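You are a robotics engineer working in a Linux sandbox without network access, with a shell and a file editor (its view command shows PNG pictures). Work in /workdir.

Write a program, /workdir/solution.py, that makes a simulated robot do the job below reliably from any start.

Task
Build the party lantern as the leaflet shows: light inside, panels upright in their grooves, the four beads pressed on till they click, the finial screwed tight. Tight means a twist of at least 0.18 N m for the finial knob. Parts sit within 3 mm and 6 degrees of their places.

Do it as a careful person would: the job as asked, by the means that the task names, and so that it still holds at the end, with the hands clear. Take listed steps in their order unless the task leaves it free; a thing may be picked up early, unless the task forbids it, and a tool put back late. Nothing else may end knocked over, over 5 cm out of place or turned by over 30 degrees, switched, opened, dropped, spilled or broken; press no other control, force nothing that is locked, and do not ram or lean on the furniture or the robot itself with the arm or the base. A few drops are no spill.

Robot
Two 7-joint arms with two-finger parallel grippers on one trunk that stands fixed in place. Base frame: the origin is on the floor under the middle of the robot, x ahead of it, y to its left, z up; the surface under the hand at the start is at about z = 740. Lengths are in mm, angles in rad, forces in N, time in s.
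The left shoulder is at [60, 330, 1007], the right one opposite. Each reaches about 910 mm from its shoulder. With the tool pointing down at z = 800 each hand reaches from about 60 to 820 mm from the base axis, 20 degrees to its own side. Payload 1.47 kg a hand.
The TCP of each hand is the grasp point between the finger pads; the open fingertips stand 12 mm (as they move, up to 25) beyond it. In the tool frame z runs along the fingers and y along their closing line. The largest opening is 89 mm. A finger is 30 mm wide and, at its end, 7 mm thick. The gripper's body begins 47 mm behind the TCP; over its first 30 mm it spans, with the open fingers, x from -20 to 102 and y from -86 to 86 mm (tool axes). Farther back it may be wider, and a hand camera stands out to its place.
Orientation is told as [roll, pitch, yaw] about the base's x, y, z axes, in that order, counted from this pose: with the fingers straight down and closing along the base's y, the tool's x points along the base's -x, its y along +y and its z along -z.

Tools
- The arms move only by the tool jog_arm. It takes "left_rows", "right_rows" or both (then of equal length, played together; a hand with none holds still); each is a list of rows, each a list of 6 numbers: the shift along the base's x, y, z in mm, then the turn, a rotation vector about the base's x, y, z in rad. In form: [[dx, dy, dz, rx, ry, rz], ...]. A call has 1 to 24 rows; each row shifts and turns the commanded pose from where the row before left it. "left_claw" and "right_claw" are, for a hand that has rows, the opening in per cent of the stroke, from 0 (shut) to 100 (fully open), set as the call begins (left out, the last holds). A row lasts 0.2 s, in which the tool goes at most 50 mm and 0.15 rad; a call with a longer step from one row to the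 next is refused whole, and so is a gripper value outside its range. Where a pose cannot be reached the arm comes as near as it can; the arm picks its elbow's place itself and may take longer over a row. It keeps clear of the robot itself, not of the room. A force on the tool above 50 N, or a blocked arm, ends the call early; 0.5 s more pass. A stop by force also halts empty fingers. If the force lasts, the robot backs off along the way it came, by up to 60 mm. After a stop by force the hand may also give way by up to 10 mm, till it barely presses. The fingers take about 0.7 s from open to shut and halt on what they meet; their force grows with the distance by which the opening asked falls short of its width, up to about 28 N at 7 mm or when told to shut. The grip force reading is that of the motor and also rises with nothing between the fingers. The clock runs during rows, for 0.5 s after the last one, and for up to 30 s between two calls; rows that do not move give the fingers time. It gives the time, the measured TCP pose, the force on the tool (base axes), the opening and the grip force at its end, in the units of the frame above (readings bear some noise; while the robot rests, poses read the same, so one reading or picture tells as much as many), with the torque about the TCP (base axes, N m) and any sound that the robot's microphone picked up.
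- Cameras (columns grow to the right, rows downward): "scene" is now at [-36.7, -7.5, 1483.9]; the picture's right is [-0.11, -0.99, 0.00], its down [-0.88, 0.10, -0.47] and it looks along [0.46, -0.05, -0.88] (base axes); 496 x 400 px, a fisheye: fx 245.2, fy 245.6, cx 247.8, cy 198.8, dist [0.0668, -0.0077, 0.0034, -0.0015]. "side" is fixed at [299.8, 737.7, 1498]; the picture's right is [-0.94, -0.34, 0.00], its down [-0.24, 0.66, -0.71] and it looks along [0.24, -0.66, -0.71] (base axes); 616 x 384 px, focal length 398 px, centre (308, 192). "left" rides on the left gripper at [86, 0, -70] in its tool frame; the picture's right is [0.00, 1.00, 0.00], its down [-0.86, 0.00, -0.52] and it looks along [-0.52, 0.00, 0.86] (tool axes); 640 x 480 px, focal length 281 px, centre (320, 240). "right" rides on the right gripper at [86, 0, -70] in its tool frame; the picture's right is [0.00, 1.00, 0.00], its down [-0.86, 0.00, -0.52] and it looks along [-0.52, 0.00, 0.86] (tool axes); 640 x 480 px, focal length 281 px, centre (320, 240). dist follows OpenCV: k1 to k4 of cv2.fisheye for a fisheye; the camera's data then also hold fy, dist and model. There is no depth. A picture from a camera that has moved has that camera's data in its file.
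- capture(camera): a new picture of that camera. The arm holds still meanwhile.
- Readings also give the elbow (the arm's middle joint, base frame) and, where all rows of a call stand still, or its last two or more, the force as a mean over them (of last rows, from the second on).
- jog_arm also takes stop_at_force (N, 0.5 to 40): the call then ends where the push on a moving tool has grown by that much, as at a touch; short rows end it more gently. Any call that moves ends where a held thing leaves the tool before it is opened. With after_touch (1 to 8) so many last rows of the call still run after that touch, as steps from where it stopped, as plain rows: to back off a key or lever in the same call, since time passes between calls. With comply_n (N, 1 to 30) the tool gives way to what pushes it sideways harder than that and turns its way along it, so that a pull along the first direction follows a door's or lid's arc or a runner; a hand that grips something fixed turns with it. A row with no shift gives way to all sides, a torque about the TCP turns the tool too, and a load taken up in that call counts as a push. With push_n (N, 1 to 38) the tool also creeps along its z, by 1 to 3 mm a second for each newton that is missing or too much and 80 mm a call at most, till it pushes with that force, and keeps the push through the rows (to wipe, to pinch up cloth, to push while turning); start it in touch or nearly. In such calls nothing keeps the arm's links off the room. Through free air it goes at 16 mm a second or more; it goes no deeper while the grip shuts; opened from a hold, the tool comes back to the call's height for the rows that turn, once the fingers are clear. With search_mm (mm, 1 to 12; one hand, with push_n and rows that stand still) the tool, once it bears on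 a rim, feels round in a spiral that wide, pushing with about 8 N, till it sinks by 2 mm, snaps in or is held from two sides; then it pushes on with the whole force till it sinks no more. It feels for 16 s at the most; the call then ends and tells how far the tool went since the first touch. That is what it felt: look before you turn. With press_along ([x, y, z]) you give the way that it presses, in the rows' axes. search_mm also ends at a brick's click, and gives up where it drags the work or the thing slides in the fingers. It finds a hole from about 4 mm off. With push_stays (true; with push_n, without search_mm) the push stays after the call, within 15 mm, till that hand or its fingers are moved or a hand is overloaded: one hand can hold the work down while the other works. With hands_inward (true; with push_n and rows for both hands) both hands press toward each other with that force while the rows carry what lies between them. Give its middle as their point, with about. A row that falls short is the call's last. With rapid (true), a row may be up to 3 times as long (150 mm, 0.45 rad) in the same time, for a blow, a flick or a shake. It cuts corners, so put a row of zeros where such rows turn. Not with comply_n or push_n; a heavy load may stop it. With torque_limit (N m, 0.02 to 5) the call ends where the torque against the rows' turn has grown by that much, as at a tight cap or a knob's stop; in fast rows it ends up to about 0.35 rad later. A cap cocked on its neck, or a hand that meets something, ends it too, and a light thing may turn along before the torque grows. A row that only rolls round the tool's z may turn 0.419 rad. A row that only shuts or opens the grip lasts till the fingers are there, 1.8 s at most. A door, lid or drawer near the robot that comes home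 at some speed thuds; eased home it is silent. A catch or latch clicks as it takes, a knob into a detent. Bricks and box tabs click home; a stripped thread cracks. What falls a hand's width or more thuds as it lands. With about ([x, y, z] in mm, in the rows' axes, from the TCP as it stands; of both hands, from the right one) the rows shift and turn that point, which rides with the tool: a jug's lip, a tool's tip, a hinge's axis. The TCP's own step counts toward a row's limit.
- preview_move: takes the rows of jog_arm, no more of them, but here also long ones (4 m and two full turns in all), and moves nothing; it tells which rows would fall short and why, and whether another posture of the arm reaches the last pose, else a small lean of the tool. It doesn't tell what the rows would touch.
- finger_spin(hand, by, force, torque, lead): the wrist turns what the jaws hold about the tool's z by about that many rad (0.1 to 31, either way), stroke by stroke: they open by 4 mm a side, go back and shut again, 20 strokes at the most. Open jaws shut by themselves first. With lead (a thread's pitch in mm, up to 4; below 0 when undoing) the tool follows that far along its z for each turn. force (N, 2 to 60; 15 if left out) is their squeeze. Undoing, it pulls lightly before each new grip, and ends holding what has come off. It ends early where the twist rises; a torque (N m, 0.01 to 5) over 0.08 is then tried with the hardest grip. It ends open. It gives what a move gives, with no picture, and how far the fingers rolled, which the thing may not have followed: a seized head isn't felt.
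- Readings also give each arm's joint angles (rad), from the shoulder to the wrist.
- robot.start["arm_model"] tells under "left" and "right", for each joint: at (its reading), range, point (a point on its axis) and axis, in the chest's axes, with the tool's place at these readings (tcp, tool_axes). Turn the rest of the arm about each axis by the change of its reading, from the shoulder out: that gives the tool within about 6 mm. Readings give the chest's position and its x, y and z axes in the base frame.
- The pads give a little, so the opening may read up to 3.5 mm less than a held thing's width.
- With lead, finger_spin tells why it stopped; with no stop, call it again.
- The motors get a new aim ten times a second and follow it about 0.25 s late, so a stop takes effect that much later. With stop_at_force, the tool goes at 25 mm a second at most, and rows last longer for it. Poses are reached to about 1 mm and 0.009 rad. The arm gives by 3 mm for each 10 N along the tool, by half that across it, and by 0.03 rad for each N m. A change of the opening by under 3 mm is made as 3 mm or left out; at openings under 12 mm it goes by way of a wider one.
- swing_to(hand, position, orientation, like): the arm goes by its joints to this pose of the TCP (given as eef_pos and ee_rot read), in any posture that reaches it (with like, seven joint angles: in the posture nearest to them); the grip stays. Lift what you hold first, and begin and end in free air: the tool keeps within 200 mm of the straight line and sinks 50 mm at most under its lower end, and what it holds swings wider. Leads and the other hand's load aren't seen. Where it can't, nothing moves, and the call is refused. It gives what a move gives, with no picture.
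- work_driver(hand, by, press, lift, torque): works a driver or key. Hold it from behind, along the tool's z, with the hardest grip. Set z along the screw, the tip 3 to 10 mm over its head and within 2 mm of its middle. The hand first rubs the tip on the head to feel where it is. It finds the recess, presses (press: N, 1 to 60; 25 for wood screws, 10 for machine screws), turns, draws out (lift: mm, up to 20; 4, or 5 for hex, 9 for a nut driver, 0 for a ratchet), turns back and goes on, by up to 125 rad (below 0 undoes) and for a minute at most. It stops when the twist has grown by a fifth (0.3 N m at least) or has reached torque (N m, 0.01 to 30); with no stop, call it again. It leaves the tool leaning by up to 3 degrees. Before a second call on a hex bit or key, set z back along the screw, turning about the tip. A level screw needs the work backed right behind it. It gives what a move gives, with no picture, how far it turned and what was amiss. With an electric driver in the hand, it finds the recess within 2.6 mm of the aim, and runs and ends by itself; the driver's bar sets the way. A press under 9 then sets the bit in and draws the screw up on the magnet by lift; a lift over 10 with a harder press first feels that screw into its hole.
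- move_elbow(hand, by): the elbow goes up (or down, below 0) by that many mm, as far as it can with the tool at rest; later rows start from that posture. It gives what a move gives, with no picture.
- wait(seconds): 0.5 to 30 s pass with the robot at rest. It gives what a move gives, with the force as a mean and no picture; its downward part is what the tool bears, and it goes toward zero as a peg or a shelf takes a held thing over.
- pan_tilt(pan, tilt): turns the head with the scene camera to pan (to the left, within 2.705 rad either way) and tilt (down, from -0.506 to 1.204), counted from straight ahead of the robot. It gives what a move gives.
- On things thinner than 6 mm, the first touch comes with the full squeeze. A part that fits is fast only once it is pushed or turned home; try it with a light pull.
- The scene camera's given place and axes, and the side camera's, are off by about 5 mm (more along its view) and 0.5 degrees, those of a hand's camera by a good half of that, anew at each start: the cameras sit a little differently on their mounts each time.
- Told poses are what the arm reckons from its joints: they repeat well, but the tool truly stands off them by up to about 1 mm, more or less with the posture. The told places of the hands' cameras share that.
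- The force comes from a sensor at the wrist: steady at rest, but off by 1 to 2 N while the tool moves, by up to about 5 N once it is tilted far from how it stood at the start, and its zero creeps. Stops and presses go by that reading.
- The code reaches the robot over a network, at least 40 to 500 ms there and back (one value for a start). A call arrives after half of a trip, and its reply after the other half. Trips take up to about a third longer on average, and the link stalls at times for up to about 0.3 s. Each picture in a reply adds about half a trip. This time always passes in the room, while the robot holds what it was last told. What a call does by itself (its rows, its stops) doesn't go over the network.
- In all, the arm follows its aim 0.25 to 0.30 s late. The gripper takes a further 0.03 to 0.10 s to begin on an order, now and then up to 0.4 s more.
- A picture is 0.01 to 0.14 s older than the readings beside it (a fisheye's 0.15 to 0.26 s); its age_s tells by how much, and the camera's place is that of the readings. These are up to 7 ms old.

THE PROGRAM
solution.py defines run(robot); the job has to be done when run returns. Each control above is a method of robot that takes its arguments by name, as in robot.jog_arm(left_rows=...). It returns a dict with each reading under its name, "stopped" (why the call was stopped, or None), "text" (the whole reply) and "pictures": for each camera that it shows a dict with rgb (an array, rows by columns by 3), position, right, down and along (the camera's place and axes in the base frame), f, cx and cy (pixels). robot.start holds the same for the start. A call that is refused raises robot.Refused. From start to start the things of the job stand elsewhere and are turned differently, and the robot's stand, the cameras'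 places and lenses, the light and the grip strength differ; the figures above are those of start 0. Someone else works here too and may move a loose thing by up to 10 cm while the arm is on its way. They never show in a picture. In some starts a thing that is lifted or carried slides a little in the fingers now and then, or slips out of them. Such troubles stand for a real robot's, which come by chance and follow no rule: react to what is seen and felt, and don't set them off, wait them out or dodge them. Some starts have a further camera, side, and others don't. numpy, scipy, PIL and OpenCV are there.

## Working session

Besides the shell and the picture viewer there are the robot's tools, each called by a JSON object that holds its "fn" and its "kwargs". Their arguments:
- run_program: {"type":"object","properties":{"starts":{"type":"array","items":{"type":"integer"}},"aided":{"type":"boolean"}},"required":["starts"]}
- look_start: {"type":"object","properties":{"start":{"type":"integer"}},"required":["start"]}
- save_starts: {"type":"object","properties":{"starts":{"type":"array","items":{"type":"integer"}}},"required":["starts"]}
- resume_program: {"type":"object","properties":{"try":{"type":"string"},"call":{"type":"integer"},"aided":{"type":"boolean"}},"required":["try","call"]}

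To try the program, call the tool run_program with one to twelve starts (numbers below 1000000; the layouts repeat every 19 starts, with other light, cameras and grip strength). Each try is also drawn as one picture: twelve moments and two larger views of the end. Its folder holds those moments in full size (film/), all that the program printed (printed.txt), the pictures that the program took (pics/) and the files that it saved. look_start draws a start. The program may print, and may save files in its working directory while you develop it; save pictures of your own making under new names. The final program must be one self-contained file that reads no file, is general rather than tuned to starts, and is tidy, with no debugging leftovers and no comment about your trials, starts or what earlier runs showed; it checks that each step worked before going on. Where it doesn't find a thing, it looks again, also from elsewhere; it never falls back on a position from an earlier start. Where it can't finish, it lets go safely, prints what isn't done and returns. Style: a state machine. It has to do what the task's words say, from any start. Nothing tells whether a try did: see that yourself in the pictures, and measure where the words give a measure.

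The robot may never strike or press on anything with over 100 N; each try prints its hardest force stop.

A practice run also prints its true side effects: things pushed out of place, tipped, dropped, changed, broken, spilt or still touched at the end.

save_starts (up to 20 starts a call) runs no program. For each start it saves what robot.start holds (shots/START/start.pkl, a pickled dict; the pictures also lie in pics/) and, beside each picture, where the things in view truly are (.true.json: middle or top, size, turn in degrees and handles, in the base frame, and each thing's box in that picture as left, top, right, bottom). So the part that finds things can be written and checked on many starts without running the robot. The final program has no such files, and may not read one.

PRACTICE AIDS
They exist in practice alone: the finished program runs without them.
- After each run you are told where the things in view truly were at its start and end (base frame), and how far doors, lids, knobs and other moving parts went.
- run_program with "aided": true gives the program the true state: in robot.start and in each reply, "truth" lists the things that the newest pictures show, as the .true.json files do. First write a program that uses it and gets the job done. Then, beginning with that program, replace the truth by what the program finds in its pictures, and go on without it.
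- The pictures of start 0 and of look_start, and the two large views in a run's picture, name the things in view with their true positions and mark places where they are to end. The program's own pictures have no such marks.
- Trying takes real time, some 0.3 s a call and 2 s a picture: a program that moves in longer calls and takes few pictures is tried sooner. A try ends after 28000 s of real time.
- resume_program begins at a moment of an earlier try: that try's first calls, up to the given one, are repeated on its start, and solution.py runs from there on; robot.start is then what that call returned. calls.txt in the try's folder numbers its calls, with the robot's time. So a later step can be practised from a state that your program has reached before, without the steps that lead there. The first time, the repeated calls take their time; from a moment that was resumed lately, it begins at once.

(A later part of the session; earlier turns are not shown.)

View /workdir/v/a.png

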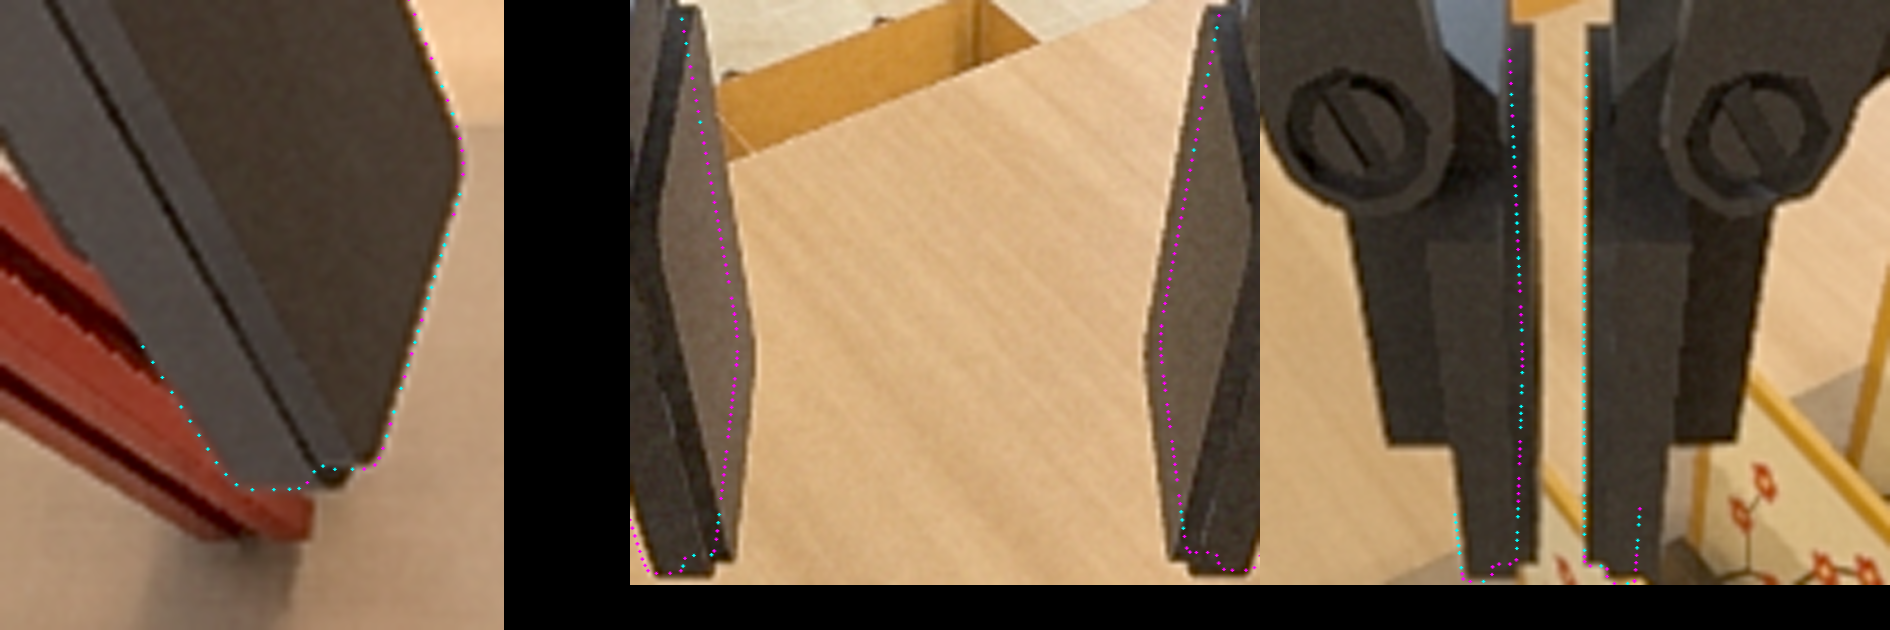

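```bash
cd /workdir && ls -la && ls runs shots src v 2>/dev/null | head -120 && wc -l src/*.py *.py
```

```text
total 72
drwxr-xr-x  8 agent agent 4096 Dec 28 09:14 .
drwxr-xr-x 22 root  root  4096 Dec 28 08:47 ..
-rw-r--r--  1 agent agent 1170 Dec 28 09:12 cal1.py
-rw-r--r--  1 agent agent 1399 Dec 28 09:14 cal2.py
-rw-r--r--  1 agent agent 1537 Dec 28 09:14 cal3.py
-rw-r--r--  1 agent agent  952 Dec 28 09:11 colstat.py
-rw-r--r--  1 agent agent 4048 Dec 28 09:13 dims.py
-rw-r--r--  1 agent agent 1947 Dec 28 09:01 explore_base.py
-rw-r--r--  1 agent agent 2141 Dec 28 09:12 lib.py
-rw-r--r--  1 agent agent 1203 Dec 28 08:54 mont.py
-rw-r--r--  1 agent agent  659 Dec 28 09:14 mounts.pkl
drwxr-xr-x  2 agent agent 4096 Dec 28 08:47 pics
drwxr-xr-x  7 agent agent 4096 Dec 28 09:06 runs
drwxr-xr-x 21 agent agent 4096 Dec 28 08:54 shots
-rw-r--r--  1 agent agent 3821 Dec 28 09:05 solution.py
drwxr-xr-x  2 agent agent 4096 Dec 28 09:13 src
drwxr-xr-x  3 agent agent 4096 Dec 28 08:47 start0
drwxr-xr-x  2 agent agent 4096 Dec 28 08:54 v
runs:
002_start0
003_start3
004_start16
004_start2
004_start4

shots:
0
1
10
11
12
13
14
15
16
17
18
2
3
4
5
6
7
8
9

src:
a_head.py
b_shape.py
c_parts.py
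d_picture.py

v:
a.png
b.png
   85 src/a_head.py
   92 src/b_shape.py
   47 src/c_parts.py
  187 src/d_picture.py
   20 cal1.py
   26 cal2.py
   26 cal3.py
   18 colstat.py
   60 dims.py
   36 explore_base.py
   35 lib.py
   21 mont.py
   64 solution.py
  717 total
```

```bash
cd /workdir && cat src/a_head.py src/b_shape.py src/c_parts.py
```

```text
"""Builds the party lantern in the order of its leaflet.

Lengths are in mm and angles in rad.  A pose is a 4x4 matrix; a part's own frame has
its origin in the middle of its foot and z along its axis.
"""
import math

import cv2
import numpy as np
from scipy.spatial import ConvexHull
from scipy.spatial.transform import Rotation

# ------------------------------------------------------------------ poses

X, Y, Z = np.eye(3)
DOWN = np.diag([-1.0, 1.0, -1.0])       # the tool's axes with the fingers straight down
QUARTER = math.pi / 2


def unit(v):
    return np.asarray(v, float) / (np.linalg.norm(v) + 1e-12)


def turn(vector):
    return cv2.Rodrigues(np.asarray(vector, float))[0]


def turn_of(matrix):
    return Rotation.from_matrix(matrix).as_rotvec()


def pose(position=(0, 0, 0), axes=None):
    result = np.eye(4)
    result[:3, 3] = position
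    if axes is not None:
        result[:3, :3] = axes
    return result


def inverse(p):
    return pose(-p[:3, :3].T @ p[:3, 3], p[:3, :3].T)


def apply(p, points):
    return np.asarray(points, float) @ p[:3, :3].T + p[:3, 3]


def shifted(p, shift):
    return pose(p[:3, 3] + shift, p[:3, :3])


def nudged(p, step, axes=np.eye(3)):
    """The pose shifted by step[:3] and turned about its origin by step[3:6], both in axes."""
    return pose(p[:3, 3] + axes @ step[:3], turn(axes @ step[3:6]) @ p[:3, :3])


def upright(position, yaw=0.0):
    return pose(position, turn(Z * yaw))


def yaw_of(p):
    return math.atan2(p[1, 0] - p[0, 1], p[0, 0] + p[1, 1])


def tilt_of(p):
    return math.acos(np.clip(p[2, 2], -1, 1))


def wrap(angle, period=2 * math.pi):
    return (angle + period / 2) % period - period / 2


def heading(angle):
    return np.array([math.cos(angle), math.sin(angle), 0.0])


def turn_between(a, b):
    """The shortest turn that takes the direction a to b."""
    axis = np.cross(a, b)
    return turn(unit(axis) * math.atan2(np.linalg.norm(axis), np.dot(a, b)))


def apart(a, b):
    """The level distance of two poses."""
    return float(np.linalg.norm(a[:2, 3] - b[:2, 3]))


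# ------------------------------------------------------------------ shapes

TONES = ("red", "green", "gold", "brown", "white", "dark", "any")


def box(x, y, z):
    return [(i, j, k) for i in x for j in y for k in z]


def square(half, z):
    return [(half, half, z), (-half, half, z), (-half, -half, z), (half, -half, z)]


def circle(radius, z, centre=(0, 0), sides=24):
    return [(centre[0] + radius * math.cos(a), centre[1] + radius * math.sin(a), z)
            for a in np.arange(sides) * 2 * math.pi / sides]


def turned(profile, centre=(0, 0), sides=24):
    return [point for radius, z in profile for point in circle(radius, z, centre, sides)]


class Shape:
    """Convex solids, and sample points on those of their edges that a picture can show."""

    def __init__(self, spacing=2.0):
        self.spacing = spacing
        self.hulls, self.planes, self.tones = [], [], []
        self.edges = np.zeros((0, 14))      # point, tangent, two face normals, tone, is a rim

    def edge(self, a, b, first, second, tone, rim=False):
        a, b = np.asarray(a, float), np.asarray(b, float)
        count = max(1, round(np.linalg.norm(b - a) / self.spacing))
        points = a + (np.arange(count)[:, None] + 0.5) / count * (b - a)
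        rest = np.r_[unit(b - a), first, second, TONES.index(tone), rim]
        self.edges = np.vstack([self.edges, np.c_[points, np.tile(rest, (count, 1))]])

    def solid(self, points, tone, outline=True, keep=None):
        """Adds the convex hull of the points; keep(point) tells which edge samples are real."""
        hull = ConvexHull(np.asarray(points, float))
        self.hulls.append(hull.points[hull.vertices])
        self.planes.append(np.unique(hull.equations.round(5), axis=0))
        self.tones.append(tone)
        before = len(self.edges)
        for face, others in enumerate(hull.neighbors if outline else ()):
            for corner, other in enumerate(others):
                first, second = hull.equations[face, :3], hull.equations[other, :3]
                if other > face and first @ second < 0.99999:
                    a, b = hull.points[np.delete(hull.simplices[face], corner)]
                    self.edge(a, b, first, second, tone)
        if keep is not None:
            real = [True] * before + [keep(row[:3]) for row in self.edges[before:]]
            self.edges = self.edges[real]
        return self

    def rim(self, loop, face, tone):
        """Adds the rim of a hole or a patch; the loop runs anticlockwise about the face's normal."""
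        for a, b in zip(loop, loop[1:] + loop[:1]):
            self.edge(a, b, face, unit(np.cross(face, np.subtract(b, a))), tone, True)
        return self

    def finish(self):
        corners = np.vstack(self.hulls)
        self.corners = corners[ConvexHull(corners).vertices]
        self.middle = (corners.min(0) + corners.max(0)) / 2
        self.radius = float(np.linalg.norm(corners - self.middle, axis=1).max())
        self.balls = [(h.mean(0), np.linalg.norm(h - h.mean(0), axis=1).max()) for h in self.hulls]
        return self

    def hides(self, eye, points):
        """Which of the points lie behind this shape as seen from the eye (own frame)."""
        hidden = np.zeros(len(points), bool)
        rays = points - eye
        squares = (rays * rays).sum(1)
        for planes, (centre, radius) in zip(self.planes, self.balls):
            along = np.clip(rays @ (centre - eye) / squares, 0, 1)
            near = np.linalg.norm(eye + along[:, None] * rays - centre, axis=1) < radius
            near = np.flatnonzero(near & ~hidden)
            if len(near):
                rate = rays[near] @ planes[:, :3].T
                rate[np.abs(rate) < 1e-9] = 1e-9
                hit = -(planes[:, :3] @ eye + planes[:, 3]) / rate
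                enter = np.where(rate < 0, hit, 0).max(1)
                leave = np.where(rate > 0, hit, 1).min(1)
                hidden[near] = enter < leave
        return hidden

    def distance(self, points):
        """A lower bound of each point's distance from the shape; below 0 inside (own frame)."""
        return np.min([(points @ p[:, :3].T + p[:, 3]).max(1) for p in self.planes], axis=0)


# ------------------------------------------------------------------ the hand and the kit

def tip_reach(opening):
    """How far the fingertips stand beyond the TCP."""
    return math.sqrt(55.0 ** 2 - (opening / 2 - 9.0) ** 2) - 30.04


def finger_shape(pad=15.0, plate=16.0, inset=1.0, skin=2.0, thick=7.0, inner=0.0, tip=0.0, r1=3.0, r2=4.0):
    """The finger on the tool's +y side, with the middle of its pad's end at the origin."""
    shape = Shape(1.0)

    def slab(half, faces, end, radius, back):
        arc = [(half - radius + radius * math.cos(a), end - radius + radius * math.sin(a))
               for a in np.linspace(0, QUARTER, 4)] + [(half, back)]
        return [(side * x, y, z) for x, z in arc for side in (-1, 1) for y in faces]

    shape.solid(slab(pad, (inner, skin), tip - inset, r1, -39), "dark", keep=lambda p: p[2] > -35)
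    shape.solid(slab(plate, (skin, thick), tip, r2, -40), "dark", keep=lambda p: p[2] > -17)
    shape.solid(box((-8, 8), (7, 12), (-40, -10)), "dark", False)
    shape.solid(box((-17, 17), (2, 20), (-58, -41)), "dark", False)
    shape.solid(box((-18, 18), (2, 20), (-58, -44)) + box((-16, 16), (8, 52), (-90, -62)), "dark", False)
    return shape.finish()


def finger_bodies(tool, opening):
    return [(FINGER, tool @ upright((0, side * opening / 2, tip_reach(opening)), QUARTER * (1 - side)))
            for side in (1, -1)]


CORNERS = ((1, 1), (-1, 1), (-1, -1), (1, -1))


def base_shape(half=75.0, top=20.0, rod=55.0, radius=2.5, height=146.0, taper=2.0, tip=1.2, socket=10.25,
               ring=23.9, wall=2.0, rise=5.6):
    shape = Shape(3.0).solid(square(half, 0) + square(half, top), "brown", False)
    shape.rim(square(half, top)[::-1], Z, "brown")
    for i, j in CORNERS:
        shape.solid(turned([(radius, top), (radius, height - taper), (tip, height)], (i * rod, j * rod), 12),
                    "gold", keep=lambda p: p[2] > top + 5)
        shape.rim([(i * rod + x, j * rod + y, z) for x, y, z in square(socket, top)], Z, "brown")
    shape.solid(turned([(ring, top), (ring, top + rise)]), "gold")
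    return shape.finish()


FINGER = finger_shape()
```

```bash
cd /workdir && cat src/d_picture.py lib.py explore_base.py
```

```text
# ------------------------------------------------------------------ pictures

def ramp(value, zero, one):
    return np.clip((value - zero) / (one - zero), 0, 1)


def tones_of(rgb):
    """How well each colour fits each of TONES, from 0 to 1, along a new first axis."""
    red, green, blue = (rgb[..., k] + 6.0 for k in range(3))
    a, b = np.log(red / green), np.log(green / blue)
    return np.stack([
        ramp(a, 0.6, 0.9) * ramp(a - b, 0.2, 0.5),
        ramp(a, 0.0, -0.3),
        ramp(b, 0.62, 0.92) * ramp(a, 0.85, 0.62),
        ramp(a - b, 0.04, 0.2) * ramp(a, 1.0, 0.75) * ramp(a, 0.15, 0.28) * ramp(green, 150, 120),
        ramp(a + b, 0.56, 0.4) * ramp(a, -0.15, -0.05) * ramp(green, 85, 125),
        ramp(red, 125, 85) * ramp(np.abs(a) + np.abs(b), 0.6, 0.35),
        np.ones_like(a)])


class Picture:
    """A hand camera's picture with the tool's pose and the fingers' opening at that moment."""

    def __init__(self, shot, tool, mount, opening):
        self.rgb = np.asarray(shot["rgb"], np.float32)
        self.focal = float(shot["f"])
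        self.centre = np.array([shot["cx"], shot["cy"]], float) - 0.5
        self.size = np.array(self.rgb.shape[1::-1])
        self.tool, self.mount, self.opening = tool, mount, opening
        self._tones = None

    @property
    def camera(self):
        return self.tool @ self.mount

    def tone(self, name):
        if self._tones is None:
            self._tones = tones_of(cv2.GaussianBlur(self.rgb, (0, 0), 0.7))
        return self._tones[TONES.index(name)]

    def pixels(self, local):
        """The pixels of points given in the camera's frame."""
        return self.centre + self.focal * local[:, :2] / np.maximum(local[:, 2:], 1.0)

    def project(self, points):
        return self.pixels(apply(inverse(self.camera), np.atleast_2d(points)))

    def shows(self, pixels, margin=3):
        return ((pixels >= margin) & (pixels <= self.size - 1 - margin)).all(1)

    def rays(self, pixels):
        flat = (np.atleast_2d(pixels) - self.centre) / self.focal
        return np.c_[flat, np.ones(len(flat))] @ self.camera[:3, :3].T

    def on_level(self, pixels, z):
        """Where the pixels' rays meet the level z."""
        rays, eye = self.rays(pixels), self.camera[:3, 3]
        return eye + rays * ((z - eye[2]) / np.minimum(rays[:, 2], -1e-3))[:, None]

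    def fingers(self):
        return finger_bodies(self.tool, self.opening)


def visible_edges(picture, shape, at, others):
    """The edge samples of the shape that the picture should show, with pixels and outward normals."""
    to_camera = inverse(picture.camera) @ at
    eye = inverse(to_camera)[:3, 3]
    edges = shape.edges
    view = eye - edges[:, :3]
    view /= np.linalg.norm(view, axis=1, keepdims=True)
    first, second = (view * edges[:, 6:9]).sum(1), (view * edges[:, 9:12]).sum(1)
    rim = edges[:, 13] > 0
    edges = edges[np.where(rim, first > 0.15, first * second < 0)]
    rim = edges[:, 13:] > 0
    local = apply(to_camera, edges[:, :3])
    pixels = picture.pixels(local)
    outward = np.where(rim, edges[:, 9:12], edges[:, 6:9] + edges[:, 9:12])
    tangents = picture.pixels(apply(to_camera, edges[:, :3] + 0.1 * edges[:, 3:6])) - pixels
    lengths = np.linalg.norm(tangents, axis=1)
    normals = tangents[:, ::-1] * (1, -1) / (lengths[:, None] + 1e-9)
    side = picture.pixels(apply(to_camera, edges[:, :3] + 0.1 * outward)) - pixels
    normals *= np.sign((normals * side).sum(1))[:, None]
    good = picture.shows(pixels) & (local[:, 2] > 20) & (lengths * local[:, 2] > 0.02 * picture.focal)
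    lifted = edges[:, :3] + 0.3 * np.where(rim, edges[:, 6:9], outward)
    good[good] = ~shape.hides(eye, lifted[good])
    for other, there in others:
        if good.any():
            to_other = inverse(there) @ at
            good[good] = ~other.hides(apply(to_other, eye), apply(to_other, edges[good, :3]))
    chosen = np.flatnonzero(good)
    cells = np.round(pixels[chosen] / 2).astype(int) @ (1, 4096)
    chosen = chosen[np.unique(cells, return_index=True)[1]]
    return edges[chosen], pixels[chosen], normals[chosen]


def find_edges(picture, edges, pixels, normals, reach):
    """Seeks each edge along its normal; gives how far off it lies and how clear it is (0 to 1)."""
    steps = np.arange(-reach - 3, reach + 3.1, 0.5)
    profile = 0
    for side in (-1.0, 0.0, 1.0):
        spots = (pixels[:, None] + steps[None, :, None] * normals[:, None]
                 + side * (normals[:, ::-1] * (1, -1))[:, None]).astype(np.float32)
        profile = profile + cv2.remap(picture.rgb, spots[..., 0], spots[..., 1], cv2.INTER_LINEAR,
                                      borderMode=cv2.BORDER_REPLICATE) / 3
    rows, count = np.arange(len(edges)), len(steps) - 10
    tone = tones_of(profile)[edges[:, 12].astype(int), rows]

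    def mean(values, shifts):
        return sum(values[:, 5 + k:5 + k + count] for k in shifts) / len(shifts)

    inside, outside = mean(tone, (-2, -3, -4, -5)), mean(tone, (2, 3, 4, 5))
    before, after = mean(profile, (-1, -2)), mean(profile, (1, 2))
    slope = np.linalg.norm((after - before) * (0.55, 0.75, 0.37), axis=2)
    contrast = np.linalg.norm(np.log((after + 12) / (before + 12)), axis=2)
    clear = (0.15 + 0.85 * inside) * contrast / (contrast + 0.25) * (0.55 + 0.45 * (inside - outside))
    peak = np.zeros_like(slope, bool)
    peak[:, 1:-1] = (slope[:, 1:-1] >= slope[:, :-2]) & (slope[:, 1:-1] > slope[:, 2:])
    places = steps[5:5 + count]
    best = (clear * peak * np.exp(-0.5 * (places / reach) ** 2)).argmax(1).clip(1, count - 2)
    left, top, right = (slope[rows, best + k] for k in (-1, 0, 1))
    fine = 0.25 * (left - right) / np.minimum(left - 2 * top + right, -1e-6)
    return places[best] + fine.clip(-0.25, 0.25), (clear * peak)[rows, best]


class Match:
    """The edges of one shape as they were found in one picture."""

    def __init__(self, picture, shape, at, others, reach):
        self.picture = picture
        edges, pixels, self.normals = visible_edges(picture, shape, at, others)
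        self.points = edges[:, :3]
        self.off, clear = np.zeros((2, 0))
        if len(edges):
            self.off, clear = find_edges(picture, edges, pixels, self.normals, reach)
        self.found = pixels + self.off[:, None] * self.normals
        self.weights = ramp(clear, 0.04, 0.3)

    def misses(self, to_camera):
        return ((self.picture.pixels(apply(to_camera, self.points)) - self.found) * self.normals).sum(1)


def solve(misses, weights, start, spread, scale, rounds=3):
    """Robust least squares for parameters that are expected within spread of zero."""
    values = np.array(start, float)
    probes = np.diag(np.minimum(spread, 1.0) * 1e-3)
    for _ in range(rounds):
        now = misses(values)
        slopes = np.array([(misses(values + p) - now) / p.sum() for p in probes]).T * spread
        firm = weights / (1 + (now / scale) ** 2)
        normal = slopes.T @ (slopes * firm[:, None]) + np.eye(len(values))
        values = values - spread * np.linalg.solve(normal, slopes.T @ (firm * now) + values / spread)
    return values


class Fit:
    """A shape's pose fitted to pictures.

    spread tells how far each of its three shifts and three turns (in axes, about pivot)
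    may be from the guess.  support is the share of its visible edges that were found.
    """

    def __init__(self, shape, guess, pictures, spread, axes=np.eye(3), pivot=(0, 0, 0), others=(),
                 reaches=(8, 5, 3, 2)):
        spread = np.r_[spread, 0.25]        # the last: how much too large things look, in pixels
        values = np.zeros(7)
        start, back = guess @ pose(pivot), pose(-np.asarray(pivot, float))
        views = [inverse(picture.camera) for picture in pictures]

        def placed(v):
            return nudged(start, v, axes) @ back

        def misses(v):
            at = placed(v)
            return np.concatenate([m.misses(view @ at) for m, view in zip(matches, views)]) + v[6]

        for reach in reaches:
            matches = [Match(p, shape, placed(values), list(others) + p.fingers(), reach)
                       for p in pictures]
            weights = np.concatenate([m.weights for m in matches])
            if len(weights):
                values = solve(misses, weights, values, spread, 0.3 * reach)
        self.pose, self.count, self.step = placed(values), len(weights), values[:6]
        self.support = 0.0
        if self.count:
            self.support = float(np.mean(ramp(np.abs(misses(values)), 1.3, 0.7) * ramp(weights, 0, 0.4)))
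"""development: loads the sources as one module"""
import glob as _g, pickle, json
for _f in sorted(_g.glob('/workdir/src/[a-y]_*.py')): exec(compile(open(_f).read(),_f,'exec'))
np.set_printoptions(suppress=True,linewidth=200,precision=2)
from mont import mont
def told_camera(p): 
    u,_,v=np.linalg.svd(np.c_[p['right'],p['down'],p['along']]); return pose(p['position'],u@v)
def told_tool(d,h): return pose(d[h+'_eef_pos'],Rotation.from_euler('xyz',d[h+'_ee_rot']).as_matrix()@DOWN)
def load_log(path):
    L=pickle.load(open(path,'rb')); out=[]; M={}
    for n,h,p,d in L: M.setdefault(h,[]).append(inverse(told_tool(d,h))@told_camera(p))
    M={h:pose(np.mean([m[:3,3] for m in ms],0),Rotation.from_matrix([m[:3,:3] for m in ms]).mean().as_matrix()) for h,ms in M.items()}
    for n,h,p,d in L:
        q=Picture(p,told_camera(p)@inverse(M[h]),M[h],d[h+'_opening']); q.name=n; q.hand=h; q.d=d; out.append(q)
    return out
def truth(s):
    T={}
    for t in json.load(open(f'/workdir/shots/{s%19}/pics/000_scene.true.json'))['things']: T.setdefault(t['name'],[]).append(t)
    return T
def draw(pic,items,scale=3,crop=None,gamma=0.7,size=None,found=True):
    """items: (shape,pose[,others])"""
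    pts=[]
    ms=[Match(pic,it[0],it[1],(list(it[2]) if len(it)>2 else [])+([] if it[0] is FINGER or getattr(it[0],'isfinger',0) else pic.fingers()),2) for it in items]
    if crop is None:
        u=np.vstack([pic.project(apply(it[1],it[0].corners)) for it in items]); lo=np.maximum(u.min(0)-12,0); hi=np.minimum(u.max(0)+12,pic.size)
        if (hi-lo).min()<5: lo,hi=np.zeros(2),pic.size
        crop=[int(lo[0]),int(lo[1]),int(hi[0]),int(hi[1])]
    im=pic.rgb[crop[1]:crop[3],crop[0]:crop[2]]
    if size: scale=size/max(im.shape[:2])
    im=cv2.resize((255*(im/255)**gamma).astype('u1'),None,fx=scale,fy=scale,interpolation=cv2.INTER_CUBIC)
    for m in ms:
        for f,n,o,w in zip(m.found,m.normals,m.off,m.weights):
            q=((f-o*n-crop[:2]+.5)*scale-.5)*8
            cv2.circle(im,(int(q[0]),int(q[1])),9,(0,255,255) if abs(o)<1 and w>.2 else (255,0,255),-1,cv2.LINE_AA,3)
    return np.ascontiguousarray(im[::-1,::-1])
import numpy as np, pickle, math, time
from scipy.spatial.transform import Rotation as Rot
R0=np.diag([-1.,1.,-1.])
def Rof(rpy): return Rot.from_euler('xyz',rpy).as_matrix()@R0
def Rz(a): return Rot.from_rotvec([0,0,a]).as_matrix()
def Ry(a): return Rot.from_rotvec([0,a,0]).as_matrix()
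class A:
    def __init__(s,robot): s.r=robot; s.last=robot.start; s.log=[]
    def pose(s,h): return np.array(s.last[h+'_eef_pos']),Rof(s.last[h+'_ee_rot'])
    def go(s,h,p,R,claw=None,v=45,w=0.14,**k):
        p0,Ra=s.pose(h); d=np.array(p)-p0; rv=Rot.from_matrix(R@Ra.T).as_rotvec()
        n=max(1,int(math.ceil(max(np.linalg.norm(d)/v,np.linalg.norm(rv)/w))))
        rows=[list(d/n)+list(rv/n)]*n
        t=time.time()
        while rows:
            kw={h+'_rows':rows[:24]}; kw.update(k)
            if claw is not None: kw[h+'_claw']=claw
            s.last=s.r.jog_arm(**kw); rows=rows[24:]
            if s.last['stopped']: break
        p1,R1=s.pose(h)
        print('go',h,np.round(p,1),'err',np.round(p1-p,1),np.round(Rot.from_matrix(R1@R.T).as_rotvec(),3),s.last['stopped'],s.last['clock'],'rt %.1f'%(time.time()-t), s.last[h+'_joint angles'])
    def still(s,h,claw=None,n=1):
        kw={h+'_rows':[[0]*6]*n}
        if claw is not None: kw[h+'_claw']=claw
        s.last=s.r.jog_arm(**kw)
        print('still',s.last[h+'_eef_pos'],s.last[h+'_opening'],s.last[h+'_gripper_force'],s.last['clock'])
    def cap(s,h,name):
        t=time.time()
        c=s.r.capture(camera=h); s.log.append((name,h,c['pictures'][h],{k:v for k,v in s.last.items() if k not in('pictures',)}))
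        print('cap',name,'rt %.1f'%(time.time()-t))
        return c
    def view(s,h,target,dist,rpy,name,off=(0,0)):
        R=Rof(rpy); al=R@np.array([-.517,0,.856]); dn=R@np.array([-.856,0,-.517]); 
        cam=np.array(target)-al*dist+dn*off[0]
        s.go(h,cam-R@np.array([86,0,-70.]),R); s.cap(h,name)
    def save(s): pickle.dump(s.log,open('log.pkl','wb'))
```

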